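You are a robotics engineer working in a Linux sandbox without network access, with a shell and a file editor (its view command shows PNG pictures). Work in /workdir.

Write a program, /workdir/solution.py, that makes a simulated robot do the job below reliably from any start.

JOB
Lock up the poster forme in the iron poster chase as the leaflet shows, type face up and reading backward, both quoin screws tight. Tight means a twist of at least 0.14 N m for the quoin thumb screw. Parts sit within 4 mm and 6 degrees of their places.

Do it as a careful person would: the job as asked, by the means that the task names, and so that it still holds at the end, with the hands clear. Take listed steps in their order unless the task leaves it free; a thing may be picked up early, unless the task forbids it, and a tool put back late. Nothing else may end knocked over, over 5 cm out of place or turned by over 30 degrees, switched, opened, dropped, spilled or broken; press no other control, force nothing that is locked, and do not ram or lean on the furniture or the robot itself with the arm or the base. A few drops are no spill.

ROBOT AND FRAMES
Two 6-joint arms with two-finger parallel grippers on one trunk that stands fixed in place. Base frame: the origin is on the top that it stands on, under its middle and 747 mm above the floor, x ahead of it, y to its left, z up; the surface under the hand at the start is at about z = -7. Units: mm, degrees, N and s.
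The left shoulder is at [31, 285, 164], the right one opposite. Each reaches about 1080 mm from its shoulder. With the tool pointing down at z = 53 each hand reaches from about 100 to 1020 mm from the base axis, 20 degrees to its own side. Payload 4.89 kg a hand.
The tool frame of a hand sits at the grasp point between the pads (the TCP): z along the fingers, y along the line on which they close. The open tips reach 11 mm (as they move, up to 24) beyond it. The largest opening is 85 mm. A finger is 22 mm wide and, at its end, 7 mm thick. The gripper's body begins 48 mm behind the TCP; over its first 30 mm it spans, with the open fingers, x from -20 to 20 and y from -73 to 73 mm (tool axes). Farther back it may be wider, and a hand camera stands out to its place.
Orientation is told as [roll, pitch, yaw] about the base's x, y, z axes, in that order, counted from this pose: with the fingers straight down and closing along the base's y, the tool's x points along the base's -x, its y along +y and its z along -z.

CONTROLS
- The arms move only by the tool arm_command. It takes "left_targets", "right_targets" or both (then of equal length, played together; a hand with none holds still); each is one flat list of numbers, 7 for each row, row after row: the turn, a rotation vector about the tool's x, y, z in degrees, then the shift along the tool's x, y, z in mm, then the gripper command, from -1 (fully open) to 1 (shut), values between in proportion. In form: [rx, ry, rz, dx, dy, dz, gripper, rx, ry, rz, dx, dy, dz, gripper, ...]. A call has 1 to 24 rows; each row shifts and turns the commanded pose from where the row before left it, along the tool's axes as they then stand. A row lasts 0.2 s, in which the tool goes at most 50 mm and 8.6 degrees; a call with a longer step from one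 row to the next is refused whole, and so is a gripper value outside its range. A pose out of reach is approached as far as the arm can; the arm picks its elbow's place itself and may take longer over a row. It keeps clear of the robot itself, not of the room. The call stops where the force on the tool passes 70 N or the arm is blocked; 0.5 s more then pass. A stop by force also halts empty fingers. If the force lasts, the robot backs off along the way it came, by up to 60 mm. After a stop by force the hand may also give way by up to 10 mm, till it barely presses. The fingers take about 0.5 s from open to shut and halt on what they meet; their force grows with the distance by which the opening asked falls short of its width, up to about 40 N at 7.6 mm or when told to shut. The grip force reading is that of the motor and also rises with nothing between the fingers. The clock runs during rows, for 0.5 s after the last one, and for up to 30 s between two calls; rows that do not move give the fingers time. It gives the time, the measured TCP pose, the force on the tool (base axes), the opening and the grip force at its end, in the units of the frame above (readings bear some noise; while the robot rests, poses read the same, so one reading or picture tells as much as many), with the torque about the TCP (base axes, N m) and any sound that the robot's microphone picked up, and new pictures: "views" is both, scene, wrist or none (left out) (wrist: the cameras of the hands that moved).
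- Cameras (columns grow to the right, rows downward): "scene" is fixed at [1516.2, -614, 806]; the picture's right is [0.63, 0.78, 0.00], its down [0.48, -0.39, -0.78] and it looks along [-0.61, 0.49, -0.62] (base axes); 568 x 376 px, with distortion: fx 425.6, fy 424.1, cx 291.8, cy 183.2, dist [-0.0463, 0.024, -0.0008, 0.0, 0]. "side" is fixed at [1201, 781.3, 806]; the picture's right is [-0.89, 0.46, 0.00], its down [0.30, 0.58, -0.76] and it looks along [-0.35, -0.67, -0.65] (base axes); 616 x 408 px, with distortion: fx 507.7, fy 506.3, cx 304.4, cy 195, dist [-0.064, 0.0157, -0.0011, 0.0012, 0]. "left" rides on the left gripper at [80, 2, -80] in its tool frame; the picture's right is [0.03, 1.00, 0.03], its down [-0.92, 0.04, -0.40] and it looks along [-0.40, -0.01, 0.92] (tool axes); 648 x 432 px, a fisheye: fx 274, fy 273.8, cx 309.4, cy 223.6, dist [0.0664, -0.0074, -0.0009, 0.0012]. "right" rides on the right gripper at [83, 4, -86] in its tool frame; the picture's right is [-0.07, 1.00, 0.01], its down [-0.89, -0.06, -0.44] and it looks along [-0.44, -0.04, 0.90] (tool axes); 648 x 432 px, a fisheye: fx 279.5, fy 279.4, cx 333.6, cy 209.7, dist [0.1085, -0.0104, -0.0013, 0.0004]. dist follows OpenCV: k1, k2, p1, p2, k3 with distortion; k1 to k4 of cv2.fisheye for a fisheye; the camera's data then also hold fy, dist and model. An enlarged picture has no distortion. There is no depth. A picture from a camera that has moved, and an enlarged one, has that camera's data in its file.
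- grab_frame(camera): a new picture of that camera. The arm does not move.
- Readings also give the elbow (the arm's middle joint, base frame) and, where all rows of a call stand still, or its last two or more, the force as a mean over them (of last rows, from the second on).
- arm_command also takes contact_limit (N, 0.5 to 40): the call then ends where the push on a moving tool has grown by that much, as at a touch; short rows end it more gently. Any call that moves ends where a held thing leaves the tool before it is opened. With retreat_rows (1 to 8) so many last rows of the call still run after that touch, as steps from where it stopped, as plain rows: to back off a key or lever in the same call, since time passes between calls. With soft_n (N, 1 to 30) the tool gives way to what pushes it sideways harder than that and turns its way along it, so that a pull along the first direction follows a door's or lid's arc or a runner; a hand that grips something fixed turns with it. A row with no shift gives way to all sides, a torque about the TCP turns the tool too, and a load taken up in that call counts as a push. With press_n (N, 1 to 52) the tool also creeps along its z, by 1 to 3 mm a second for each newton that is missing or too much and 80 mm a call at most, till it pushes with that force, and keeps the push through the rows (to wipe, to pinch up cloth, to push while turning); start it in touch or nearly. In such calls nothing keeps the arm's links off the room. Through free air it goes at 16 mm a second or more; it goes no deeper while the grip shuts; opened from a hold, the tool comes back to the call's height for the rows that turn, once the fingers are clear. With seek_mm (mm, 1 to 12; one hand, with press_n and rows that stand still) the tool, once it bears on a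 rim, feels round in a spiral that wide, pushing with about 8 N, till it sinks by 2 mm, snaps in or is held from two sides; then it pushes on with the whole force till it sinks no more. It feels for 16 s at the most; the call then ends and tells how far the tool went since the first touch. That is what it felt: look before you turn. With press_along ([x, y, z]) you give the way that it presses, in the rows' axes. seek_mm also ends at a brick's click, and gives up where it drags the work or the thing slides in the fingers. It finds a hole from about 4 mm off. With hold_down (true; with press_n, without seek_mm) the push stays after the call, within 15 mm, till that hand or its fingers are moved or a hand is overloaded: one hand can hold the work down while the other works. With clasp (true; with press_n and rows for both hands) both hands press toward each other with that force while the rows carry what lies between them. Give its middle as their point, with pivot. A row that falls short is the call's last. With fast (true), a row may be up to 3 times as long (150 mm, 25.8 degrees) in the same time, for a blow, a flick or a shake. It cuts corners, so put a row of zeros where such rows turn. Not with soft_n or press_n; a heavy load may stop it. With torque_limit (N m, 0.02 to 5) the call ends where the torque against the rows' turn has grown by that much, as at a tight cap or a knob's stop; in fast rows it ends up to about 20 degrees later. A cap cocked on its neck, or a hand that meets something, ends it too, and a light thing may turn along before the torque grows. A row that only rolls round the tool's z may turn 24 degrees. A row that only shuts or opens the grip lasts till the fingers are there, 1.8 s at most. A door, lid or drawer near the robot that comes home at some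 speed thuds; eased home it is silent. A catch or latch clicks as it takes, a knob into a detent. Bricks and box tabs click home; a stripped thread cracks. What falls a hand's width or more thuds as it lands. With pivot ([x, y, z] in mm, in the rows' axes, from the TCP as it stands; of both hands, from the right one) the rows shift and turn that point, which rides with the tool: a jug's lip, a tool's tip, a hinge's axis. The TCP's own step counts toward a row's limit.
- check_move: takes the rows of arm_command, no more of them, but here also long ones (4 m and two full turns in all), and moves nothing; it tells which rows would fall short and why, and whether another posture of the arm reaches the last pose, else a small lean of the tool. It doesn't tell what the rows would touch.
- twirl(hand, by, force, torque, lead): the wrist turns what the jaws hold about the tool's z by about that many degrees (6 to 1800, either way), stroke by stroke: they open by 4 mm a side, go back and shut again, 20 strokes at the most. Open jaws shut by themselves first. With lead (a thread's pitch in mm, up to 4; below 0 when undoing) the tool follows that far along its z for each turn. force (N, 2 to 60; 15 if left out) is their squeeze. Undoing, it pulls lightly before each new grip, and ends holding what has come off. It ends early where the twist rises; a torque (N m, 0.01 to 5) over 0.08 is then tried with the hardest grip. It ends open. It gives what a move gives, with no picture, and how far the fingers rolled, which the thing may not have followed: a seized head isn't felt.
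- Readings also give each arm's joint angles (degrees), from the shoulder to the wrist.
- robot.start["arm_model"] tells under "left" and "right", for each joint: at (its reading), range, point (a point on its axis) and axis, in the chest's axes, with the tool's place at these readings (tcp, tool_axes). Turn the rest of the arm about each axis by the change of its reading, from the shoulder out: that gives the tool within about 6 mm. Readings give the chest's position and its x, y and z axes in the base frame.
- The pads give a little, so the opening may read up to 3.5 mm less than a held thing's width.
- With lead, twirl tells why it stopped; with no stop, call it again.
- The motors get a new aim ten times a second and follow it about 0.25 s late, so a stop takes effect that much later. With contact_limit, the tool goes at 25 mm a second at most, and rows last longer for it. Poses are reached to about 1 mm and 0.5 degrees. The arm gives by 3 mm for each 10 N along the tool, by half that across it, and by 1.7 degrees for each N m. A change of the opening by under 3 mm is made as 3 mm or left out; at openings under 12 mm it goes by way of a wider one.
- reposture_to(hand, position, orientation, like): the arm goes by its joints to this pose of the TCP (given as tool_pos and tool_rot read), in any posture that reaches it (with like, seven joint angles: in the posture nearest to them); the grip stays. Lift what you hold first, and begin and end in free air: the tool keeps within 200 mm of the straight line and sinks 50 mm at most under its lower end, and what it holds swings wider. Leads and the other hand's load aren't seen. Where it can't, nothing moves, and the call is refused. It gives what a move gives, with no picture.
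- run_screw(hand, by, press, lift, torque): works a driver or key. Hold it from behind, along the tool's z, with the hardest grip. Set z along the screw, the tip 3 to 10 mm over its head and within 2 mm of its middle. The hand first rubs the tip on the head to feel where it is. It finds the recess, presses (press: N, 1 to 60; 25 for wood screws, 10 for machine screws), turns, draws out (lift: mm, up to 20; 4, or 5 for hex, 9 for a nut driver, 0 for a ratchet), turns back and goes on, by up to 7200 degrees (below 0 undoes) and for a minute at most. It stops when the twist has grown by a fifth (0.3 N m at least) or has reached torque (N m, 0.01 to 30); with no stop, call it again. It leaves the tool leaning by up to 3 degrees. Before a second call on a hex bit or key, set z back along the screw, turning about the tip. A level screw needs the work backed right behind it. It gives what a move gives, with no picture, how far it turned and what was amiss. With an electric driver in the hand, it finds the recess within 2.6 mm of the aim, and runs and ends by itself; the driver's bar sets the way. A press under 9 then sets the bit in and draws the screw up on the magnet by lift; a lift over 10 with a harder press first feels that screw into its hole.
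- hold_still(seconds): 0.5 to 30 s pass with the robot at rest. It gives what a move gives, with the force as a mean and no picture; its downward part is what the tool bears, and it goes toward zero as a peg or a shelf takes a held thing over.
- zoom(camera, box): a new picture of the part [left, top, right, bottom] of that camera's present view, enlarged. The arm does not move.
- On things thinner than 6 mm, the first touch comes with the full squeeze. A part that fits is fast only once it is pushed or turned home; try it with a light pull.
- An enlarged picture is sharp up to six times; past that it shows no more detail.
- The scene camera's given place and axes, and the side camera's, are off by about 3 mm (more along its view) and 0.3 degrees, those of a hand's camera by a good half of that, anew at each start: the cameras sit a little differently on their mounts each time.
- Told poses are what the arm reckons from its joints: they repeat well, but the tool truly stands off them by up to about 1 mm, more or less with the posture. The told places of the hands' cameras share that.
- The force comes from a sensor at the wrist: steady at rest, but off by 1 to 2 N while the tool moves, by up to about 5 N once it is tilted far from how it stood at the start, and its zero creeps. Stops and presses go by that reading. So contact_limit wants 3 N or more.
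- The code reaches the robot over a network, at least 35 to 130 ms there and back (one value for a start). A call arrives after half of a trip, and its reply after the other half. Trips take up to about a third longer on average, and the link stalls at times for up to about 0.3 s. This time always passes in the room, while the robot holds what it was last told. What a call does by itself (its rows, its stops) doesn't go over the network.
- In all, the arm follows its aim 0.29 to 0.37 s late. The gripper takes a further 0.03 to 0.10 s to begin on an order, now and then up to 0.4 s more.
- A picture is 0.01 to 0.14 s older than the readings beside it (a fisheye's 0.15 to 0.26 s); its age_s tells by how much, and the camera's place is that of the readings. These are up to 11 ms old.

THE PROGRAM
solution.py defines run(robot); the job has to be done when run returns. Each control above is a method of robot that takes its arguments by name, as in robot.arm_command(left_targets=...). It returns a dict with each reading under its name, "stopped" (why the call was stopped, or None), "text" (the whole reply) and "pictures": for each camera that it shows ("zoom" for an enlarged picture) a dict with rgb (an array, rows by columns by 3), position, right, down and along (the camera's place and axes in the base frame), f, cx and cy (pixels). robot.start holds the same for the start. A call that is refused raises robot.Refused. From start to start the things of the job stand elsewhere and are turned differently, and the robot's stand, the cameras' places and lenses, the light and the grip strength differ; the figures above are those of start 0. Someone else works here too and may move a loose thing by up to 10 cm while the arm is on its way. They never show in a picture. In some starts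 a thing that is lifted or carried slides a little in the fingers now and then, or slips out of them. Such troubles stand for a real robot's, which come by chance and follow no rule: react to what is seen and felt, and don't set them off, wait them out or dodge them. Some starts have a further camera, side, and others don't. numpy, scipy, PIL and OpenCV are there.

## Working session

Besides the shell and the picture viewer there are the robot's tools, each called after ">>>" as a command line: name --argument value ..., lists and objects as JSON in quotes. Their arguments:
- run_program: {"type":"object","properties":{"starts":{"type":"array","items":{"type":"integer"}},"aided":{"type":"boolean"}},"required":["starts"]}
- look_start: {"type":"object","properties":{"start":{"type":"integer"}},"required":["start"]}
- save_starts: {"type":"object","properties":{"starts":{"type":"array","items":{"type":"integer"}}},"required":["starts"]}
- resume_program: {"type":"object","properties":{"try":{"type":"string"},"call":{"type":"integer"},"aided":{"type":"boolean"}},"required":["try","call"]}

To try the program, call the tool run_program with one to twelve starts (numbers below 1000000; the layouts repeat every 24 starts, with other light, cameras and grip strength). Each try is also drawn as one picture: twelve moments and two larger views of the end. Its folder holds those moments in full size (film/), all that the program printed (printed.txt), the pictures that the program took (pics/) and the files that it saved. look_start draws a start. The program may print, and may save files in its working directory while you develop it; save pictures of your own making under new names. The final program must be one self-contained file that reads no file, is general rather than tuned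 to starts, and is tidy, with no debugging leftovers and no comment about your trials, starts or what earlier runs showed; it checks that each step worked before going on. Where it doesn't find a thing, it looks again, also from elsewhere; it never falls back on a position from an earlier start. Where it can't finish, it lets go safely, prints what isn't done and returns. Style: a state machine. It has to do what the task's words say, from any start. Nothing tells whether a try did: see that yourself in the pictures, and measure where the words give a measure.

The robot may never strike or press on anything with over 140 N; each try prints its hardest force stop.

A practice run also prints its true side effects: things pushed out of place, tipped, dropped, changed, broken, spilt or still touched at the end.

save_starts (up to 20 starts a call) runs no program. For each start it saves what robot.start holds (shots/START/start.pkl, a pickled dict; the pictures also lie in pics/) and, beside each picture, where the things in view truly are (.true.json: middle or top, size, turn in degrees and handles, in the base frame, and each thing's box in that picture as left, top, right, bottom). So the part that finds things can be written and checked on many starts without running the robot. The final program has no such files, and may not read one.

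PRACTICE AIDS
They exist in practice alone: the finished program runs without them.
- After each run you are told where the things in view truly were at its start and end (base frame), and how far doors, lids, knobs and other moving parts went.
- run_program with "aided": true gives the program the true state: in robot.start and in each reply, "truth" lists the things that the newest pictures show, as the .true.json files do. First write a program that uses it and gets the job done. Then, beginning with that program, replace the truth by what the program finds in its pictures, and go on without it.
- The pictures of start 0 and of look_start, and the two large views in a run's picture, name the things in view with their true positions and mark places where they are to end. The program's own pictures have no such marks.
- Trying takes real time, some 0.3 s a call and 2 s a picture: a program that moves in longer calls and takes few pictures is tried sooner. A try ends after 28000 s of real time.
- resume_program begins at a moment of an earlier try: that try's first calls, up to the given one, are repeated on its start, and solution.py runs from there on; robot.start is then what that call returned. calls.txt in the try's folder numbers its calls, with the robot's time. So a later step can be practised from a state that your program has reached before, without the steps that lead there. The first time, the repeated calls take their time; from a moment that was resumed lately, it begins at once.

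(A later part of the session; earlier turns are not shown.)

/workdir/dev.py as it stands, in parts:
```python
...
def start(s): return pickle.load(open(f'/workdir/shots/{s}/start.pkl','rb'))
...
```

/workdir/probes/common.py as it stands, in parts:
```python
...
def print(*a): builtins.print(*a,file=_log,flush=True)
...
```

```bash
cd /workdir && cat src/70_skills.py
```

```text
# ----------------------------------------------------------------------------
# Handling a part: taking it, putting it down, pushing it, screwing it tight
# ----------------------------------------------------------------------------
TIGHT, TWIST = 0.14, 0.22
TWIRL = 240  # degrees, after which the hand is set over the screw anew


class Hands:
    def __init__(self, planner):
        self.planner, self.rig, self.bench = planner, planner.rig, planner.bench
        self.balked = 0

    def look_at(self, arm, part, play=5.0):
        """Find a part closely from where the hand is; if it isn't where it was, it is forgotten."""
        view = self.rig.look(arm, surroundings(part, part.pose))
        if self.bench.shows(view, part) and not self.bench.confirm([view], part, play):
            raise Setback(f"the {part.name} is not where it was")

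    def pick(self, arm, part, grasp):
        self.rig.go(arm, shift(Z * HOVER) @ part.pose @ grasp.pose, min(grasp.width + 35, WIDE))
        expected = part.pose
        self.look_at(arm, part)
        if norm(turn_between(expected, part.pose)) > 30 or norm((part.pose - expected)[:3, 3]) > 20:
            raise Setback(f"the {part.name} does not lie as it was thought to", 0.3)
        spare = next((spare for spare in ((10, 7, 5) if any(grasp.lean) else (18, 12, 8, 5))
                      if self.planner.costs(arm, part, [part.pose], [grasp], spare + 1, 2)[0, 0] < np.inf), None)
        if spare is None:
            raise Setback(f"there is no room round the {part.name}")
        tool = part.pose @ grasp.pose
        arm.asked = grasp.width + spare
        across = (part.pose @ grasp.squared.pose)[:3, 1]
        arm.settle(shift(unit(Z - across[2] * across) * (np.ptp(part.hull.points(1e3)[:, 2]) + 6)) @ tool, 0.7)
        if arm.feel_to(tool, 5, 4):
            raise Setback(f"the fingers met something beside the {part.name}")
        self.shut(arm, part, grasp, tool @ inverse(grasp.squared.pose))
        arm.slide(Z * HOVER, 14)
        self.study_hold(arm)

    def shut(self, arm, part, grasp, pose):
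        """Shut the jaws on a part that is at this pose between them."""
        arm.grip(grasp.width + 3)
        arm.grip(grasp.width - 10)
        print('  grip',f([grasp.width,arm.opening,arm.read('finger_force')]),'err',f(arm.pose[:3,3]-(pose@grasp.squared.pose)[:3,3]),'F',f(arm.force),'lean',f(norm(np.array(grasp.lean,float)),0))#D
        if not -4.5 < arm.opening - grasp.width < 2 + norm(np.array(grasp.lean)) / 6:
            part.forget()
            raise Setback(f"the jaws did not shut on the {part.name}")
        arm.held, arm.hold = part, inverse(arm.pose) @ pose
        arm.gripped, part.home = min(arm.opening, grasp.width), False

    def study_hold(self, arm):
        """See how the part lies in the jaws; tells whether the picture shows that."""
        part, pads = arm.held, shift(Z * (tip_reach(arm.opening) - PAD_DEPTH))
        view = self.rig.look(arm, surroundings(part, arm.pose @ arm.hold), at_load=True)
        shape, tries = part.shape.at(inverse(pads) @ arm.hold), []
        overhangs = norm(shape.hull.pose[:3, 3]) > 22
        guesses = [(play, bonus, arm.pose @ pads) for play, bonus in ((1, 0.08), (3, 0), (7, 0))]
        if overhangs:
            guesses += [(7, -0.05, arm.pose @ pads @ turn(Y * pitch)) for pitch in (-16, 16)]
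        if part.kind in GLYPHS:
            sunk = shift(Z * -14) @ arm.pose @ pads
            guesses += [(7, -0.03 - abs(pitch) / 200, sunk @ turn(Y * pitch)) for pitch in (0, -8, 8, -16, 16)]
        for play, bonus, moved in guesses:
            rough, fine = dict(x=play, z=0.8 * play), dict(x=0.7, y=0.7)
            if overhangs:
                rough.update(ry=1.3 * play)
            if part.kind != "screw":
                fine.update(ry=1, rx=1, rz=1.5)
            for spans in (rough, fine):
                moved, _, support = fit([view], shape, moved, spans)
            tries.append((support + bonus, inverse(arm.pose) @ moved))
        dump('hold',view,part,arm.pose@pads,inverse(pads)@arm.hold); before=arm.hold#D
        support, moved = max(tries, key=first)
        d=inverse(pads)@moved; print('  hold',f(d[:3,3]),'r',f(turn_between(np.eye(4),d)),f([t[0] for t in tries],2))#D
        if support > 0.4:
            arm.hold = moved @ inverse(pads) @ arm.hold
            if norm((moved - pads)[:3, 3]) > 12:
                raise Setback(f"the {part.name} has slid to the tips of the jaws")
        return support > 0.4

    def let_go(self, arm, spare=5.0):
        part, arm.held = arm.held, None
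        part.pose = self.bench.settled(part, arm.pose @ arm.hold)
        arm.grip(arm.opening + spare)
        arm.slide(Z * HOVER, 10)

    def carry_over(self, arm, goal, height=HOVER, exactly=True):
        """Bring the held part over a pose, allowing for how it lies in the jaws."""
        above = shift(Z * height) @ goal
        self.rig.go(arm, above @ inverse(arm.hold))
        if not self.study_hold(arm) and exactly:
            raise Setback(f"the {arm.held.name} lies askew in the jaws")
        self.rig.make_sure_of_room(arm, [above, goal] @ inverse(arm.hold))
        arm.settle(above @ inverse(arm.hold))

    def lower(self, arm, goal, beyond=3.0):
        """Lower the held part until it bears; returns how far it stayed over its goal."""
        def height():
            return (arm.pose @ arm.hold)[2, 3] - goal[2, 3]

        if not arm.feel_to(shift(Z * 3) @ goal @ inverse(arm.hold), 4, 4):
            arm.feel(Z * -(height() + beyond), 3, 1.2)
        print('  lowered',f(height()),'off',f(carry(inverse(goal),(arm.pose@arm.hold)[:3,3])),'F',f(arm.force))#D
        return height()

    def put_aside(self, move):
        """Put a part down on a free spot. One that bears early at spot after spot hangs low in the jaws."""
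        self.carry_over(move.arm, move.goal, exactly=False)
        height = self.lower(move.arm, move.goal, 9)
        if height > 13 and self.balked < 2:
            self.balked += 1
            self.planner.blocked.append(move.part.shape.hull.grown(15).at(move.goal))
            raise Setback(f"something is in the way of the {move.part.name}")
        self.balked = 0
        self.let_go(move.arm, 12)
        if height > 6:
            self.look_at(move.arm, move.part)

    def hand_over(self, move):
        giver, part, taker, grasp = move.arm, move.part, move.onward.arm, move.onward.grasp
        self.carry_over(giver, move.goal, 0, exactly=False)
        pose = giver.pose @ giver.hold
        taker.asked = grasp.width + 20
        self.rig.drive(taker, taker.linkage.postures(pose @ grasp.pose @ shift(Z * -STANDOFF))[0])
        if taker.feel_to(pose @ grasp.pose, 4, 4):
            taker.straight(taker.pose @ shift(Z * -STANDOFF))
            raise Setback(f"the {taker.name} hand did not get round the {part.name}")
        self.shut(taker, part, grasp, pose)
        giver.held = None
        giver.grip(giver.opening + 20)
        giver.straight(giver.pose @ shift(Z * -STANDOFF))
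        self.study_hold(taker)

    def put_in(self, move):
        arm, part, setting = move.arm, move.part, move.setting
        for nudge in setting.nudges:
            goal = shift(part.place[:3, :2] @ nudge) @ move.goal
            self.carry_over(arm, goal, HOVER - setting.drop)
            if not (arm.feel_to(goal @ inverse(arm.hold)) if setting.drop else self.lower(arm, goal) > 5):
                break
            arm.slide(Z * 20)
        else:
            raise Setback(f"the {part.name} does not go down into the chase")
        if setting.slid:
            arm.slide(Z * 1.0)
            arm.feel(part.place[:3, 0] * -(1.5 + nudge[0]), 3, 1.0)
            print('  slid',f(carry(inverse(part.place),(arm.pose@arm.hold)[:3,3])),'F',f(arm.force))#D
        self.let_go(arm)
        self.look_at(arm, part, 3)

    def seat(self, move):
        """Stand a screw in its boss, where it sinks as far as the thread."""
        arm, part = move.arm, move.part
        self.carry_over(arm, move.goal, 14)
        if self.lower(arm, move.goal, 10) > -5:
            arm.play([arm.pose] * 3, press_n=4, seek_mm=3, press_along=(-arm.pose[2, :3]).tolist())
        sunk = carry(inverse(part.place), (arm.pose @ arm.hold)[:3, 3])
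        print('  sunk',f(sunk))#D
        if not -11 < sunk[2] < -4.5 or norm(sunk[:2]) > 6:
            raise Setback("the screw did not enter its hole")
        self.let_go(arm, 12)
        part.pose = part.place @ shift(Z * -self.bench.scale * FREE_DEPTH)
        self.look_at(arm, part, 3)

    def tighten(self, part, quoin):
        """Slide a quoin home by its screw, run the screw down, and try it with more than the twist asked for."""
        pitch, lowest = self.bench.scale * PITCH, part.place[2, 3] - self.bench.scale * STEM
        arm, grasp = self.planner.turning_hold(part, flat(*quoin.place[:2, 3], lowest, heading(part.pose[:, 0])))
        self.rig.go(arm, shift(Z * HOVER) @ part.pose @ grasp.pose, grasp.width + 25)
        self.look_at(arm, part, 3)
        arm.asked = grasp.width + 10
        arm.settle(shift(Z * 16) @ part.pose @ grasp.pose)
        if arm.feel_to(part.pose @ grasp.pose):
            raise Setback("the fingers met something beside the screw")
        way = quoin.place[:3, 0] * (quoin.place[:3, 0] @ (quoin.place - part.pose)[:3, 3])
        if norm(way) > 2:
            arm.grip(grasp.width - 10)
            arm.feel(way, 6, 1.0)
            arm.grip(grasp.width + 10)
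            part.pose = shift(way) @ part.pose
        quoin.pose = quoin.place
        for _ in range(16):
            stopped = arm.call("twirl", hand=arm.name, by=TWIRL, torque=TWIST, lead=pitch)["stopped"]
            print('  twirl',stopped and stopped[:20],arm.readings.get('fingers rolled'),f((arm.pose-part.pose@grasp.pose)[:3,3]),f(arm.posture[3:5]),arm.opening)#D
            part.pose = shift(Z * max(-pitch * TWIRL / 360, lowest - part.pose[2, 3])) @ part.pose
            arm.grip(grasp.width + 10)
            arm.settle(part.pose @ grasp.pose, 0.8)
            if stopped and self.bears_twist(arm, grasp.width):
                part.pose, part.home = shift(Z * (lowest - part.pose[2, 3])) @ part.pose, True
                break
        arm.slide(Z * HOVER)
        if not part.home:
            part.forget()
            raise Setback("the screw does not come tight")

    def bears_twist(self, arm, width):
        """Whether the screw between the jaws resists a twist safely over the one that counts as tight."""
        def twist():
            return np.mean([arm.call("hold_still", seconds=0.5)[f"{arm.name}_moment"][2] for _ in range(2)])

        slack, found = twist(), 0.0
        arm.grip(width - 10)
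        for _ in range(14 * (arm.opening > width - 4.5)):
            arm.play([arm.pose @ turn(Z * 1.0)])
            found = twist() - slack
            print('  twist',f(found,3),f(arm.posture[5]),arm.opening)#D
            if found > (TIGHT + TWIST) / 2:
                break
        arm.grip(width + 10)
        return found > (TIGHT + TWIST) / 2

    def push(self, part, way, short, arm, pose, opening, length):
        """Push a part in the chase until it bears, or until it is `short` of its place."""
        self.rig.go(arm, shift(Z * HOVER) @ pose, opening)
        arm.settle(shift(Z * 24) @ pose, 0.6)
        if arm.feel_to(pose, 4, 3):
            raise Setback(f"the fingers met something behind the {part.name}")
        start = arm.pose
        touched = arm.feel(way * (length - short if short else length + 3), 6, 1.6)
        print('  pushed',touched,'open',opening,f([length,way@(arm.pose-start)[:3,3]]),'F',f(arm.force))#D
        part.pose = shift(way * (way @ (part.place - part.pose)[:3, 3] - short)) @ part.pose
        part.home = touched or not short
        arm.slide(way * -min(way @ (arm.pose - start)[:3, 3], 7), 4)
        arm.slide(Z * HOVER)
        arm.grip(60)
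        self.look_at(arm, part, 3)

    def drag(self, part, arm, pose, way):
        """Draw a part a little way with the finger tips on its top."""
        self.rig.go(arm, shift(Z * HOVER) @ pose, 0.0)
        arm.settle(shift(Z * 22) @ pose, 0.6)
        arm.feel(Z * -27, 3, 1.2)
        pressing = dict(press_n=6, press_along=(-arm.pose[2, :3]).tolist())
        arm.play([shift(max(share, 0) * way) @ arm.pose for share in np.linspace(-0.4, 1, 15)], **pressing)
        print('  dragged',f((arm.pose-pose)[:3,3]),'F',f(arm.force))#D
        part.pose = shift(way) @ part.pose
        arm.slide(Z * HOVER)
        arm.grip(60)

    def sweep(self, stroke):
        """Make a stroke with the rake or the shut fingers; where the part has gone is then to be seen."""
        arm, part, start = stroke.arm, stroke.part, stroke.start
        if arm.held:
            rake = start @ arm.hold
            self.carry_over(arm, rake, exactly=False)
            start = rake @ inverse(arm.hold)
        else:
            self.rig.go(arm, shift(Z * HOVER) @ start, 0.0)
        expected = part.middle
        self.look_at(arm, part)
        start = shift(part.middle - expected) @ start
        if arm.feel_to(start, 3, 4) and arm.pose[2, 3] > start[2, 3] + 6.5:
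            raise Setback(f"something is in the way beside the {part.name}")
        arm.feel(stroke.way, 10, 5)
        print('  swept',part.kind,arm.name,arm.held and arm.held.kind,f([stroke.gain,norm(stroke.way)],0),'err',f(arm.pose[:3,3]-start[:3,3]-stroke.way),'to',f([*stroke.end[:2,3],heading(stroke.end[:,0])],0))#D
        arm.slide(unit(stroke.way) * -6, 4)
        part.pose = stroke.end
        part.forget()
        arm.slide(Z * HOVER)
```

```bash
cd /workdir && awk '$2>1150 && $2<1400' runs/057_start361/calls.txt | awk '{printf "%s:%s:%s ", $1,$2,substr($4,1,4)}'; echo; cat > sheet.py <<'E'
import sys,glob,os
from PIL import Image, ImageDraw
r,a,z=sys.argv[1],int(sys.argv[2]),int(sys.argv[3])
n=lambda p:int(os.path.basename(p).split('_')[0])
ps=[p for p in sorted(glob.glob(f'runs/{r}/pics/*.png'),key=n) if a<=n(p)<=z]
W=400;C=4
sheet=Image.new('RGB',(W*C,W*((len(ps)+C-1)//C)))
for i,p in enumerate(ps):
    im=Image.open(p).convert('RGB'); im.thumbnail((W,W))
    ImageDraw.Draw(im).text((4,4),str(n(p)),fill=(0,255,0)); sheet.paste(im,(i%C*W,i//C*W))
sheet.save('v/a.png')
E
python sheet.py 057_start361 768 846
```

```text
783:1150.8:arm_ 784:1150.8:zoom 785:1153.8:arm_ 786:1154.6:arm_ 787:1154.6:zoom 788:1161.4:arm_ 789:1162.2:arm_ 790:1162.2:zoom 791:1168.0:arm_ 792:1168.8:arm_ 793:1168.8:zoom 794:1200.2:arm_ 795:1201.0:arm_ 796:1201.0:zoom 797:1206.8:arm_ 798:1207.6:arm_ 799:1207.6:zoom 800:1234.5:arm_ 801:1235.4:arm_ 802:1235.4:zoom 803:1238.7:arm_ 804:1239.5:arm_ 805:1239.6:zoom 806:1267.0:arm_ 807:1267.8:arm_ 808:1267.8:zoom 809:1270.3:arm_ 810:1271.2:arm_ 811:1271.2:zoom 812:1296.3:arm_ 813:1299.4:arm_ 814:1300.2:arm_ 815:1300.2:zoom 816:1302.3:arm_ 817:1303.2:arm_ 818:1303.2:zoom 819:1324.8:arm_ 820:1327.7:arm_ 821:1328.5:arm_ 822:1328.5:zoom 823:1330.6:arm_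 824:1331.5:arm_ 825:1331.5:zoom 826:1352.7:arm_ 827:1357.5:arm_ 828:1358.3:arm_ 829:1358.4:zoom 830:1364.1:arm_ 831:1364.9:arm_ 832:1365.0:zoom 833:1390.2:arm_ 834:1395.5:arm_ 835:1396.3:arm_ 836:1396.3:zoom 
```

View /workdir/v/a.png

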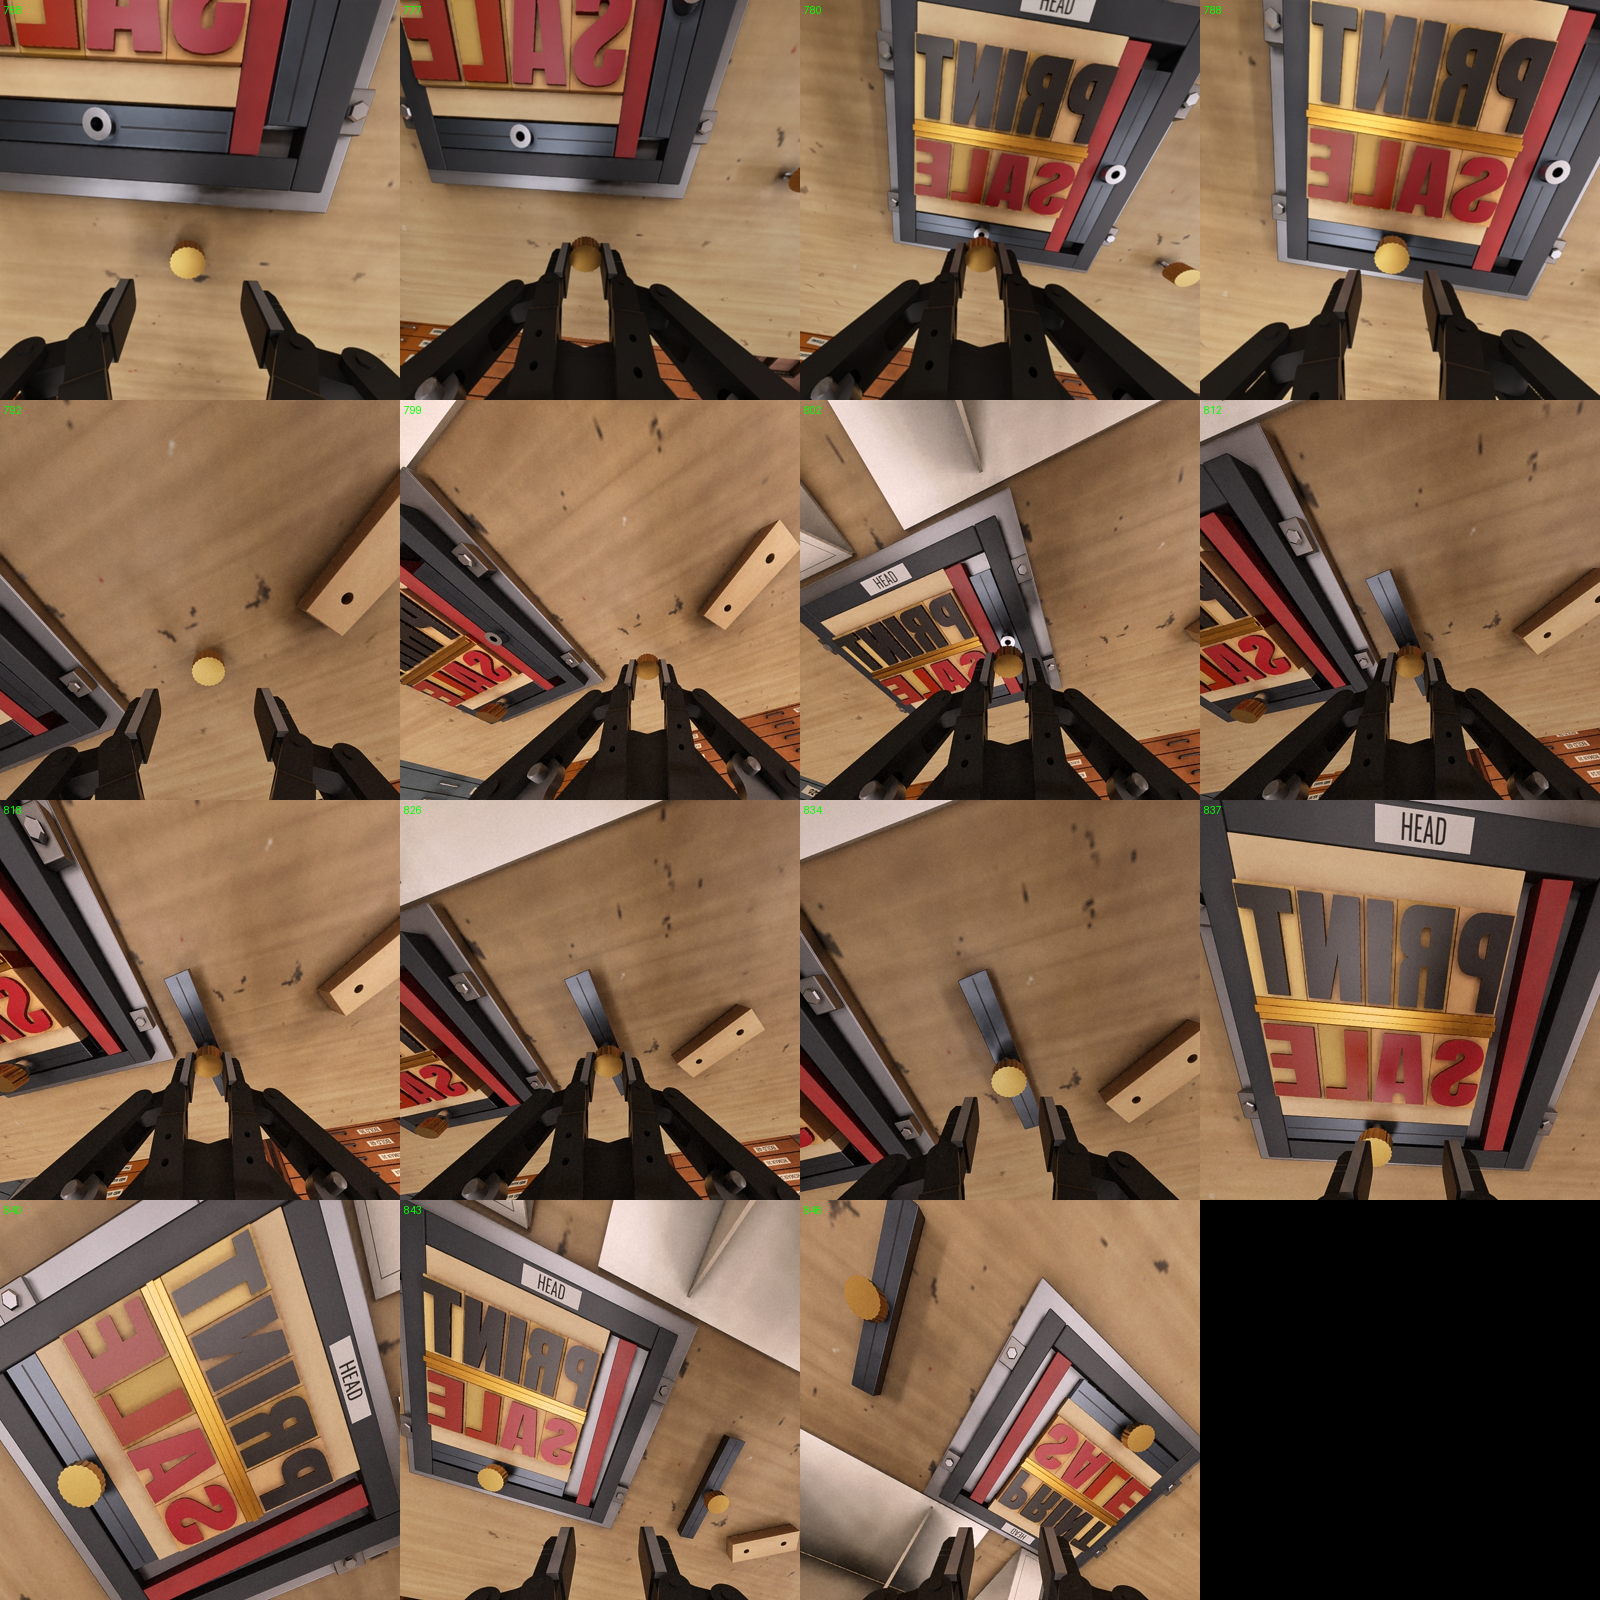

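```bash
cd /workdir && awk '$1>=715 && $1<=765' runs/057_start361/calls.txt | awk '{printf "%s:%s:%s ", $1,$2,substr($4,1,4)}'; echo; grep -h -B4 -A1 "sunk" runs/05[15]_*/log.txt | grep "sunk\|lowered" | awk '{$1="";print}' | paste - - | cut -c1-150 | head -60
```

```text
715:1055.0:arm_ 716:1055.8:arm_ 717:1055.9:zoom 718:1057.8:arm_ 719:1058.6:arm_ 720:1059.4:arm_ 721:1061.8:arm_ 722:1063.0:arm_ 723:1064.2:arm_ 724:1065.5:arm_ 725:1066.3:arm_ 726:1066.3:zoom 727:1067.8:arm_ 728:1068.6:arm_ 729:1068.6:zoom 730:1069.9:arm_ 731:1071.6:arm_ 732:1075.3:arm_ 733:1076.6:arm_ 734:1078.2:arm_ 735:1079.0:arm_ 736:1079.0:zoom 737:1082.9:arm_ 738:1086.8:arm_ 739:1087.6:arm_ 740:1087.6:zoom 741:1089.5:arm_ 742:1091.9:arm_ 743:1093.1:arm_ 744:1094.3:arm_ 745:1095.5:arm_ 746:1096.3:arm_ 747:1096.4:zoom 748:1098.2:arm_ 749:1099.0:arm_ 750:1099.1:zoom 751:1099.9:arm_ 752:1100.8:arm_ 753:1101.6:arm_ 754:1102.8:arm_ 755:1104.8:arm_ 756:1119.6:arm_ 757:1121.0:arm_ 758:1123.0:arm_ 759:1123.8:arm_ 760:1123.8:zoom 761:1124.7:arm_ 762:1127.0:arm_ 763:1128.4:arm_ 764:1130.0:arm_ 765:1130.8:arm_ 
 -7.6 off 0.2 0.0 -7.6 F -0.4 0.0 0.7	 -0.1 -0.2 -7.6
 -7.9 off 0.3 0.2 -7.9 F 0.6 -0.1 0.7	 -0.0 -0.3 -7.9
 -6.6 off -0.3 0.1 -6.6 F 0.8 -0.7 0.5	 -0.3 0.1 -6.6
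 -7.3 off 0.1 0.7 -7.3 F 1.3 1.3 1.4	 0.5 -0.4 -7.3
 -1.1 off 0.9 0.4 -1.1 F 0.7 1.0 -0.1	 -2.9 -1.7 -9.8
 -0.5 off -0.1 -0.1 -0.5 F 1.7 1.2 0.6	 -0.4 0.1 -8.8
 0.7 off 0.0 0.2 0.7 F 1.5 -0.8 1.6	 0.6 -1.0 -7.9
 -2.5 off -0.1 -0.1 -2.5 F -1.4 0.6 -2.1	 0.7 -3.6 -9.4
 -9.3 off -0.8 0.3 -9.3 F -0.6 0.0 3.5	 0.8 0.3 -9.3
 0.4 off -0.3 0.7 0.4 F 0.8 -1.0 0.9	 -1.4 1.4 -7.8
 -9.0 off 1.0 0.4 -9.0 F 0.4 1.3 3.0	 1.0 -0.3 -9.0
 -8.5 off 0.4 -1.1 -8.5 F 0.4 -0.3 1.0	 -0.4 -1.1 -8.5
 -8.4 off 0.3 -0.7 -8.4 F 0.2 0.7 2.2	 -0.7 0.3 -8.4
 -0.6 off -0.0 -0.3 -0.6 F 0.5 0.1 2.1	 -0.6 -0.5 -8.5
 -1.1 off -0.4 -0.0 -1.1 F 0.2 -0.1 0.0	 -0.0 -1.1 -8.0
 -5.7 off -0.1 -0.2 -5.7 F -1.5 1.0 0.6	 0.1 0.2 -5.7
 -1.6 off 1.0 -0.1 -1.6 F 1.7 -0.6 0.6	 -0.0 -0.8 -9.3
 -1.5 off 0.2 -0.2 -1.5 F 0.6 -0.8 0.0	 -1.5 -1.5 -8.5
 -0.3 off -0.9 0.0 -0.3 F -0.5 0.0 0.2	 0.3 0.2 -8.7
 -8.4 off 0.1 -0.5 -8.4 F 1.9 0.1 0.1	 0.2 0.4 -8.4
 -7.5 off 0.1 0.6 -7.5 F 0.3 0.6 0.9	 0.6 -0.2 -7.5
 -7.5 off 0.1 0.1 -7.5 F 0.4 -0.1 0.8	 -0.1 -0.1 -7.5
 -1.0 off 0.0 0.5 -1.0 F 0.3 0.2 1.1	 -1.7 -1.0 -8.3
 0.2 off -0.5 -0.2 0.2 F 0.2 -0.9 0.0	 -2.3 0.9 -7.0
 -2.2 off -0.3 -0.3 -2.2 F -0.1 0.5 1.1	 -0.1 0.2 -9.7
 -1.1 off -0.0 -0.4 -1.1 F 0.3 0.1 1.5	 -0.2 -1.1 -8.7
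 -0.8 off 0.1 0.3 -0.8 F -0.3 0.9 -0.5	 0.4 -0.1 -7.3
 -6.4 off -0.2 0.5 -6.4 F 0.3 0.4 -0.4	 0.2 0.5 -6.4
 -0.5 off 0.3 -0.2 -0.5 F 1.1 0.0 0.0	 -0.4 -1.3 -8.9
 -0.5 off 0.4 -0.0 -0.5 F 1.7 -0.1 0.0	 -0.7 -0.8 -8.9
 -9.6 off 0.4 -0.2 -9.6 F -0.1 0.5 -0.3	 -0.2 0.4 -9.6
 -9.2 off -0.0 -0.1 -9.2 F 0.7 -0.4 -0.5	 -0.0 0.1 -9.2
 -9.0 off 0.9 0.2 -9.0 F -0.4 2.0 2.1	 0.8 -0.4 -9.0
 -0.1 off -0.1 0.6 -0.1 F 0.6 1.2 1.1	 -3.5 -0.7 -8.5
 -1.1 off -0.1 0.3 -1.1 F 0.5 -0.4 0.1	 1.2 -0.8 -8.9
 -1.1 off 0.0 -0.5 -1.1 F -1.4 0.2 1.2	 0.4 -0.7 -8.6
 -8.8 off 0.1 0.2 -8.8 F 1.2 1.2 0.9	 0.1 -0.2 -8.8
 -0.3 off -0.4 0.2 -0.3 F 1.2 -0.3 0.5	 -1.2 -0.2 -7.7
 -7.5 off 0.1 0.5 -7.5 F 0.0 0.3 0.6	 0.4 -0.1 -7.5
 -6.2 off -0.1 0.5 -6.2 F 0.2 0.4 0.3	 -0.1 -0.5 -6.2
 -5.9 off -0.3 -0.2 -5.9 F -1.1 1.1 2.2	 -0.1 -0.3 -5.9
 -6.4 off -0.2 1.0 -6.4 F -0.4 0.2 1.2	 -0.2 1.0 -6.4
 -1.1 off -0.2 -0.2 -1.1 F 0.9 0.7 1.5	 -0.3 -2.5 -9.4
 -0.9 off -0.5 0.4 -0.9 F 0.4 0.4 0.7	 -0.7 -1.3 -8.8
 -8.0 off 0.3 0.1 -8.0 F 0.5 0.6 0.9	 0.2 -0.2 -8.0
 -10.8 off -0.0 -0.1 -10.8 F 0.8 -1.2 -0.7	 0.1 -0.0 -10.8
```

```bash
cd /workdir && cat src/45_arm.py; cat probes/common.py
```

```text
# ----------------------------------------------------------------------------
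# One arm of the robot
# ----------------------------------------------------------------------------
SLIP_LAG = 3  # so many rows pass before a slip is noticed


class Setback(Exception):
    """A step did not work; the weight tells how much of the job's patience that uses up."""

    def __init__(self, message, weight=1.0):
        super().__init__(message)
        self.weight = weight


class Arm:
    def __init__(self, robot, name, readings):
        self.robot, self.name, self.readings = robot, name, readings
        self.linkage = Linkage(1 if name == "left" else -1)
        self.asked, self.parked = WIDE, PARKED
        self.held, self.hold, self.gripped = None, None, 0.0
        self.correction, self.offset = np.eye(4), np.zeros(3)
        self.lens = View(robot.start["pictures"][name])
        self.mount = inverse(self.pose) @ self.lens.told

    def read(self, what):
        return np.array(self.readings[f"{self.name}_{what}"], float)

    @property
    def pose(self):
        roll, pitch, yaw = self.read("tool_rot")
        return flat(*(self.read("tool_pos") - self.offset), yaw) @ turn(Y * pitch) @ turn(X * roll) @ DOWN

    @property
    def posture(self):
        return self.linkage.postures(self.pose)[0]

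    @property
    def opening(self):
        return float(self.read("opening"))

    @property
    def force(self):
        return self.read("contact_force")

    @property
    def load(self):
        return self.held.boxes(self.hold) if self.held else []

    def balls(self, posture):
        upper, lower = self.linkage.body(posture[None])
        load = [np.insert(box.points(30), 3, 0, 1) for box in self.load]
        hand = placed_balls(self.linkage.poses(posture), np.vstack([hand_balls(WIDE), *load]))
        return np.hstack([upper[:, ::2], lower[:, ::2], hand])[0]

    def call(self, control, **arguments):
        try:
            reply = getattr(self.robot, control)(**arguments)
        except self.robot.Refused as refusal:
            raise Setback(f"{control} was refused: {refusal}") from None
        self.readings.update(reply)
        return reply

    def play(self, poses, **options):
        """Send the tool through the poses, one for each row. Returns why it was stopped, if it was."""
        trail = np.array([self.pose, *poses])
        rows = [[*turn_between(one, other), *(inverse(one) @ other)[:3, 3], 1 - 2 * self.asked / WIDE]
                for one, other in zip(trail, poses)]
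        for index in range(0, len(rows), 24):
            targets = {f"{self.name}_targets": np.ravel(rows[index:index + 24]).tolist()}
            stopped = self.call("arm_command", **targets, **options)["stopped"]
            if self.held and self.opening < self.gripped - 3.5:
                part, self.held = self.held, None
                part.pose = trail[max(norm((trail - self.pose)[:, :3, 3]).argmin() - SLIP_LAG, 0)] @ self.hold
                part.forget()
                raise Setback(f"the {part.name} has slipped out of the jaws")
            if stopped and "blocked" in stopped:
                raise Setback(f"the {self.name} arm was blocked", 5)
            if stopped:
                return stopped
        return None

    def straight(self, goal, stride=12.0, **options):
        start = self.pose
        way, spin = goal[:3, 3] - start[:3, 3], turn_between(start, goal)
        count = int(max(norm(way) / stride, norm(spin) / min(stride, 7))) + 1
        shares = np.arange(1, count + 1) / count
        return self.play([shift(share * way) @ start @ turn(share * spin) for share in shares], **options)

    def slide(self, way, stride=12.0, **options):
        return self.straight(shift(way) @ self.pose, stride, **options)

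    def feel(self, way, force=3.0, stride=2.5):
        """Move gently; tells whether the tool met something."""
        return bool(self.slide(way, stride, contact_limit=force))

    def feel_to(self, goal, force=3.0, stride=2.5):
        """Move gently to where a pose is; tells whether the tool was held up on the way."""
        self.feel((goal - self.pose)[:3, 3], force, stride)
        return norm((goal - self.pose)[:3, 3]) > 3

    def settle(self, goal, tolerance=0.4):
        for _ in range(3):
            if norm(goal[:3, 3] - self.pose[:3, 3]) < tolerance and norm(turn_between(self.pose, goal)) < 0.4:
                break
            if self.straight(goal):
                raise Setback(f"the {self.name} hand was held up")

    def travel(self, postures):
        poses = self.linkage.poses(postures)
        costs = [max(norm(other[:3, 3] - one[:3, 3]) / 42, norm(turn_between(one, other)) / 7.5, 1e-6)
                 for one, other in zip(poses, poses[1:])]
        progress = np.cumsum([0, *costs])
        pace = np.cumsum([0.5, *np.ones(int(progress[-1])), 0.5])
        rows = np.column_stack([np.interp(pace / pace[-1] * progress[-1], progress, column) for column in postures.T])
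        return self.play(self.linkage.poses(rows))

    def grip(self, opening):
        self.asked = float(np.clip(opening, 0, WIDE))
        self.play([self.pose] * 2)

    def view(self, picture):
        view = View(picture, self.screens())
        view.arm, view.tool = self, shift(self.offset) @ self.pose
        self.correct(view)
        return view

    def correct(self, view):
        view.pose = shift(-self.offset) @ view.tool @ self.correction @ inverse(view.tool) @ view.told

    def screens(self):
        """The parts of the gripper that stand in its camera's view."""
        opening = max(self.opening, 0)
        links = [Box.between([-21, side * (opening / 2 - 1), tip_reach(opening) - 34], [21, side * 78, -110])
                 for side in (-1, 1)]
        palm = [Box.standing(44, 100, -150, -54), Box.standing(72, 100, -150, -66)]
        return [box.at(self.pose) for box in (*(finger.grown(1.5) for finger in fingers(opening)), *links, *palm)]


import pickle,time
def pack(v): return dict(picture={**v.picture,'rgb':cv2.imencode('.png',v.picture['rgb'])[1]},tool=v.tool,pose=v.pose,screens=[(b.pose,b.half) for b in v.screens])
def f(x,n=1): return ' '.join(f'{v:.{n}f}' for v in np.ravel(x))
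def snapshot(job):
    b=job.bench
    return dict(chase=b.chase,scale=b.scale,cards=[([(x.pose,x.half) for x in c.solids],c.edges) for c in b.cards],parts=[(p.kind,p.pose) for p in b.parts],arms=[(a.correction,a.offset) for a in job.rig.arms],beside=[(a.linkage.beside,a.parked) for a in job.rig.arms],home=[p.home for p in b.parts],extent=b.extent,places=[p.place for p in b.parts],seen=[p.last_seen for p in b.parts])
def restore(job,d):
    b=job.bench; b.chase,b.scale=d['chase'],d['scale']; b.cards=[Shape([Box(*x) for x in s],e) for s,e in d['cards']]
    b.cards=b.cards[:2]; b.lay_out()
    for p,(k,q) in zip(b.parts,d['parts']): p.pose=q
    b.extent=d.get('extent',b.extent); b.note_extent()
    for p,h,q,s in zip(b.parts,d.get('home',[]),d.get('places',[]),d.get('seen',[])): p.home,p.place,p.last_seen=h,q,s
    for a,(c,o) in zip(job.rig.arms,d['arms']): a.correction,a.offset=c,o
    for a,(c,o) in zip(job.rig.arms,d.get('beside',[])): a.linkage.beside,a.parked=c,o
import builtins,traceback
_log=open('log.txt','w') if __name__!='solution' else None
def print(*a): builtins.print(*a,file=_log,flush=True)
say=builtins.print
def run(robot):
    try: main(robot)
    except Exception as e:
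        print(traceback.format_exc()); say('EXC',repr(e)[:150])
if 'STATE' in globals():
    _init=Job.__init__
    def _resumed(self,robot):
        pics={}
        for c in ('scene','left','right'): pics.update(robot.grab_frame(camera=c)['pictures'])
        robot.start={**robot.hold_still(seconds=0.5),'pictures':pics}; _init(self,robot); _n[0]=CALL+4
    Job.__init__=_resumed
_S={}; _n=[0]
def note(job,state):
    if job.bench.parts: _S[_n[0]]=snapshot(job); pickle.dump(_S,open('S.pkl','wb'))
    if state.name not in('CHOOSE','DELIVER','FETCH'): print(f'[{_n[0]}]',state.name,job.part and job.part.kind,'t',job.rig.arms[0].readings['t'])
_call=Arm.call
def _counted(self,control,**a):
    _n[0]+=1; r=_call(self,control,**a)
    x=' '.join(l for l in r['text'].split('\n') if not l.startswith(('left_','right_','chest','t:','left j','right j','hardest','stops so')))
    if 'leant' in x or r['stopped'] and 'contact' not in r['stopped'] and 'as was asked' not in r['stopped']: print('  !!',_n[0],x[:200])
    if control not in('zoom','grab_frame'): builtins.print(_n[0],self.name,control,f(self.pose[:3,3]),'P',f(self.posture,0),'F',f(self.force),'o',self.opening,x,file=_log2,flush=True)
    return r
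_log2=open('calls2.txt','w') if _log else None
def dump(tag,view,part,*rest):
    with open('dump.pkl','ab') as o: pickle.dump((tag,_n[0],{**pack(view),'picture':{**view.picture,'rgb':cv2.imencode('.jpg',view.picture['rgb'],[1,97,cv2.IMWRITE_JPEG_SAMPLING_FACTOR,cv2.IMWRITE_JPEG_SAMPLING_FACTOR_444])[1]}},part.kind,*rest),o)
Arm.call=_counted
```

```bash
cd /workdir && cat > solution.py <<'E'
def run(robot):
    print('\n'.join(l for l in robot.start["text"].split('\n') if not l.startswith(('right','chest'))))
E
```

```text
(no output)
```

>>> resume_program --try "057_start361" --call 755

```text
start 361: the program ran to its end; ended at 1105 s after 0 calls; force stops 0; side effects: wf screw1 is still touched; picture: runs/058_start361/film.png
truly, at the start (base frame, mm): poster letter p middle [766.0, -447.0, 5.0], turned -128.0 degrees; poster letter r middle [671.0, -424.0, 5.0], turned 149.0 degrees; poster letter i middle [584.0, -414.0, 5.0], turned 16.0 degrees; poster letter n middle [925.0, -373.0, 5.0], turned -164.0 degrees; poster letter t middle [871.0, -471.0, 5.0], turned -175.0 degrees; poster letter s middle [608.0, -338.0, 5.0], turned -81.0 degrees; poster letter a middle [767.0, -316.0, 5.0], turned 176.0 degrees; poster letter l middle [884.0, -215.0, 5.0], turned -127.0 degrees; poster letter e middle [837.0, -326.0, 5.0], turned -10.0 degrees; beech furniture stick middle [715.0, 73.0, 1.0], turned -94.0 degrees; beech furniture stick middle [765.0, 91.0, 1.0], turned -82.0 degrees; brass rule middle [711.0, -590.0, 5.0], turned -30.0 degrees; red side stick middle [662.0, 193.0, 1.0], turned 102.0 degrees; steel quoin middle [989.0, -84.0, 5.0], turned 120.0 degrees; steel quoin middle [654.0, 369.0, 5.0], turned 164.0 degrees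; quoin thumb screw middle [868.0, -128.0, 7.0], turned -48.0 degrees
truly, at the end (base frame, mm): poster letter p middle [661.0, -111.0, 17.0], turned 86.0 degrees; poster letter r middle [658.0, -143.0, 17.0], turned 86.0 degrees; poster letter i middle [656.0, -168.0, 17.0], turned 86.0 degrees; poster letter n middle [655.0, -194.0, 17.0], turned 86.0 degrees; poster letter t middle [652.0, -226.0, 17.0], turned 86.0 degrees; poster letter s middle [725.0, -118.0, 17.0], turned 86.0 degrees; poster letter a middle [723.0, -157.0, 17.0], turned 86.0 degrees; poster letter l middle [720.0, -195.0, 17.0], turned 86.0 degrees; poster letter e middle [717.0, -229.0, 17.0], turned 86.0 degrees; beech furniture stick middle [757.0, -175.0, 14.0], turned -94.0 degrees; beech furniture stick middle [621.0, -165.0, 14.0], turned -94.0 degrees; brass rule middle [689.0, -170.0, 17.0], turned 86.0 degrees; red side stick middle [707.0, -89.0, 14.0], turned 176.0 degrees; steel quoin middle [707.0, -68.0, 18.0], turned 176.0 degrees; steel quoin middle [776.0, -177.0, 18.0], turned -94.0 degrees; quoin thumb screw middle [776.0, -177.0, 36.0], turned -42.0 degrees
t: 1104.8
left_tool_pos: [707.9, -68.4, 71.5]
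left_tool_rot: [0.1, 0.0, -24.2]
left_contact_force: [1.0, -0.9, -0.2]
left_moment: [0.15, 0.16, -0.02]
left_opening: 25.7
left_finger_force: 47.9
left_joint angles: [27.5, 50.4, 0.0, 57.6, 108.0, 90.1, 3.4]
left_elbow: [347.2, 261.9, 435.0]
left joints allow a turn about the tool's z of: [170.0, -170.0]
stopped in row 7 (left hand): the force on the tool changed by as much as was asked; the commanded pose now lies on the row's line, as far along as the tool got
```

>>> resume_program --try "057_start361" --call 756

```text
start 361: the program ran to its end; ended at 1120 s after 0 calls; force stops 0; side effects: wf screw1 is still touched; picture: runs/059_start361/film.png
truly, at the start (base frame, mm): poster letter p middle [766.0, -447.0, 5.0], turned -128.0 degrees; poster letter r middle [671.0, -424.0, 5.0], turned 149.0 degrees; poster letter i middle [584.0, -414.0, 5.0], turned 16.0 degrees; poster letter n middle [925.0, -373.0, 5.0], turned -164.0 degrees; poster letter t middle [871.0, -471.0, 5.0], turned -175.0 degrees; poster letter s middle [608.0, -338.0, 5.0], turned -81.0 degrees; poster letter a middle [767.0, -316.0, 5.0], turned 176.0 degrees; poster letter l middle [884.0, -215.0, 5.0], turned -127.0 degrees; poster letter e middle [837.0, -326.0, 5.0], turned -10.0 degrees; beech furniture stick middle [715.0, 73.0, 1.0], turned -94.0 degrees; beech furniture stick middle [765.0, 91.0, 1.0], turned -82.0 degrees; brass rule middle [711.0, -590.0, 5.0], turned -30.0 degrees; red side stick middle [662.0, 193.0, 1.0], turned 102.0 degrees; steel quoin middle [989.0, -84.0, 5.0], turned 120.0 degrees; steel quoin middle [654.0, 369.0, 5.0], turned 164.0 degrees; quoin thumb screw middle [868.0, -128.0, 7.0], turned -48.0 degrees
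truly, at the end (base frame, mm): poster letter p middle [661.0, -111.0, 17.0], turned 86.0 degrees; poster letter r middle [658.0, -143.0, 17.0], turned 86.0 degrees; poster letter i middle [656.0, -168.0, 17.0], turned 86.0 degrees; poster letter n middle [655.0, -194.0, 17.0], turned 86.0 degrees; poster letter t middle [652.0, -226.0, 17.0], turned 86.0 degrees; poster letter s middle [725.0, -118.0, 17.0], turned 86.0 degrees; poster letter a middle [723.0, -157.0, 17.0], turned 86.0 degrees; poster letter l middle [720.0, -195.0, 17.0], turned 86.0 degrees; poster letter e middle [717.0, -229.0, 17.0], turned 86.0 degrees; beech furniture stick middle [757.0, -175.0, 14.0], turned -94.0 degrees; beech furniture stick middle [621.0, -165.0, 14.0], turned -94.0 degrees; brass rule middle [689.0, -170.0, 17.0], turned 86.0 degrees; red side stick middle [707.0, -89.0, 14.0], turned 176.0 degrees; steel quoin middle [697.0, -69.0, 18.0], turned 176.0 degrees; steel quoin middle [776.0, -177.0, 18.0], turned -94.0 degrees; quoin thumb screw middle [776.0, -177.0, 36.0], turned -42.0 degrees
t: 1119.6
left_tool_pos: [698.8, -70.3, 64.3]
left_tool_rot: [0.1, 0.0, -24.4]
left_contact_force: [4.3, 1.6, 2.7]
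left_mean force: [0.86, -0.32, 3.12]
left_moment: [0.2, 0.1, 0.0]
left_opening: 25.7
left_finger_force: 47.2
left_joint angles: [27.9, 49.8, 0.0, 59.8, 109.6, 90.1, 3.5]
left_elbow: [344.1, 262.0, 438.2]
left joints allow a turn about the tool's z of: [170.0, -170.0]
the left tool went since the first touch: [-9.2, -1.6, -0.1]
```

```bash
cd /workdir && cp /tmp/solution_056.py solution.py; awk '$2>1850 && $2<2150' runs/056_start350/calls.txt | awk '{d=$2-p; p=$2; if (d>4.5) printf "%s:%s(%.1f):%s ", $1,$2,d,substr($4,1,4)}'; echo; grep -h -i "seek\|felt\|sank\|sunk\|first touch" runs/05[15]_*/calls2.txt | cut -c1-420 | head -8
```

```text
1088:1862.8(1862.8):twir 1091:1884.6(18.2):twir 1094:1906.4(18.2):twir 1098:1929.2(18.2):twir 1101:1951.1(18.3):twir 1104:1972.9(18.2):twir 1107:1994.5(18.0):twir 1111:2017.3(18.1):twir 1114:2039.2(18.4):twir 1117:2054.8(12.0):twir 1139:2097.4(18.6):twir 1142:2119.2(18.2):twir 1145:2142.2(19.4):twir 
1002 left arm_command 864.8 -95.3 60.4 P 24 786 60 15 4 14 F 1.2 0.9 -0.9 o 23.8 the left tool went since the first touch: [0.9, -3.4, -8.6] stopped in row 3 (left hand): it sank and bears again, or is held from two sides; the commanded pose is now the measured one
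1025 left arm_command 794.5 -6.8 63.2 P 21 739 63 0 -0 7 F 0.7 0.7 0.4 o 22.6 the left tool went since the first touch: [-0.1, -0.1, -8.4] stopped in row 3 (left hand): it sank and bears again, or is held from two sides; the commanded pose is now the measured one
1036 right arm_command 828.1 -75.4 62.2 P 6 606 62 32 34 -42 F 0.7 -0.9 1.6 o 24.3 the right tool went since the first touch: [1.4, 0.9, -8.1] stopped in row 3 (right hand): it sank and bears again, or is held from two sides; the commanded pose is now the measured one
1099 left arm_command 776.3 40.2 67.7 P 18 763 68 -15 2 -5 F -1.7 0.2 2.4 o 25.3 the left tool went since the first touch: [4.1, 1.3, 0.0]
978 left arm_command 794.6 -40.8 60.2 P 19 742 60 1 15 88 F -0.3 -0.6 0.4 o 24.8 the left tool went since the first touch: [-1.9, -1.5, -8.2] stopped in row 3 (left hand): it sank and bears again, or is held from two sides; the commanded pose is now the measured one
920 left arm_command 783.5 107.6 64.2 P 9 655 64 2 15 81 F 0.1 0.6 2.1 o 23.5 the left tool went since the first touch: [0.7, -0.6, -7.6] stopped in row 3 (left hand): it sank and bears again, or is held from two sides; the commanded pose is now the measured one
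884 left arm_command 828.7 30.6 57.8 P 18 752 58 -0 -0 -6 F 0.6 0.7 -0.7 o 23.7 the left tool went since the first touch: [1.3, -0.6, -6.9] stopped in row 3 (left hand): it sank and bears again, or is held from two sides; the commanded pose is now the measured one
786 left arm_command 829.7 -36.9 62.1 P 21 725 62 15 2 9 F 1.1 -0.4 0.7 o 23.2 the left tool went since the first touch: [0.1, 0.2, -7.6] stopped in row 3 (left hand): it sank and bears again, or is held from two sides; the commanded pose is now the measured one
```

```bash
cd /workdir && cat > solution.py <<'E'
def run(robot):
    g=1-2*15/85
    def w(tag):
        for s in (0.5,0.5,1.5):
            r=robot.hold_still(seconds=s); print(tag,s,r['left_tool_pos'],r['left_contact_force'],r.get('left_mean force'),r['left_opening'])
    w('in')
    for i in range(3):
        robot.arm_command(left_targets=[0,0,0,0,0,-2,g]); w('up%d'%(2*i+2))
    robot.arm_command(left_targets=[0,0,0,0,0,2.5,g]*2); w('down')
    robot.arm_command(left_targets=[0,0,0,0,0,0,0]*2); w('open')
    robot.arm_command(left_targets=[0,0,0,0,0,-14,0]); w('free')
    robot.arm_command(left_targets=[0,0,0,0,0,4,0]); w('free2')
E
```

```text
(no output)
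```

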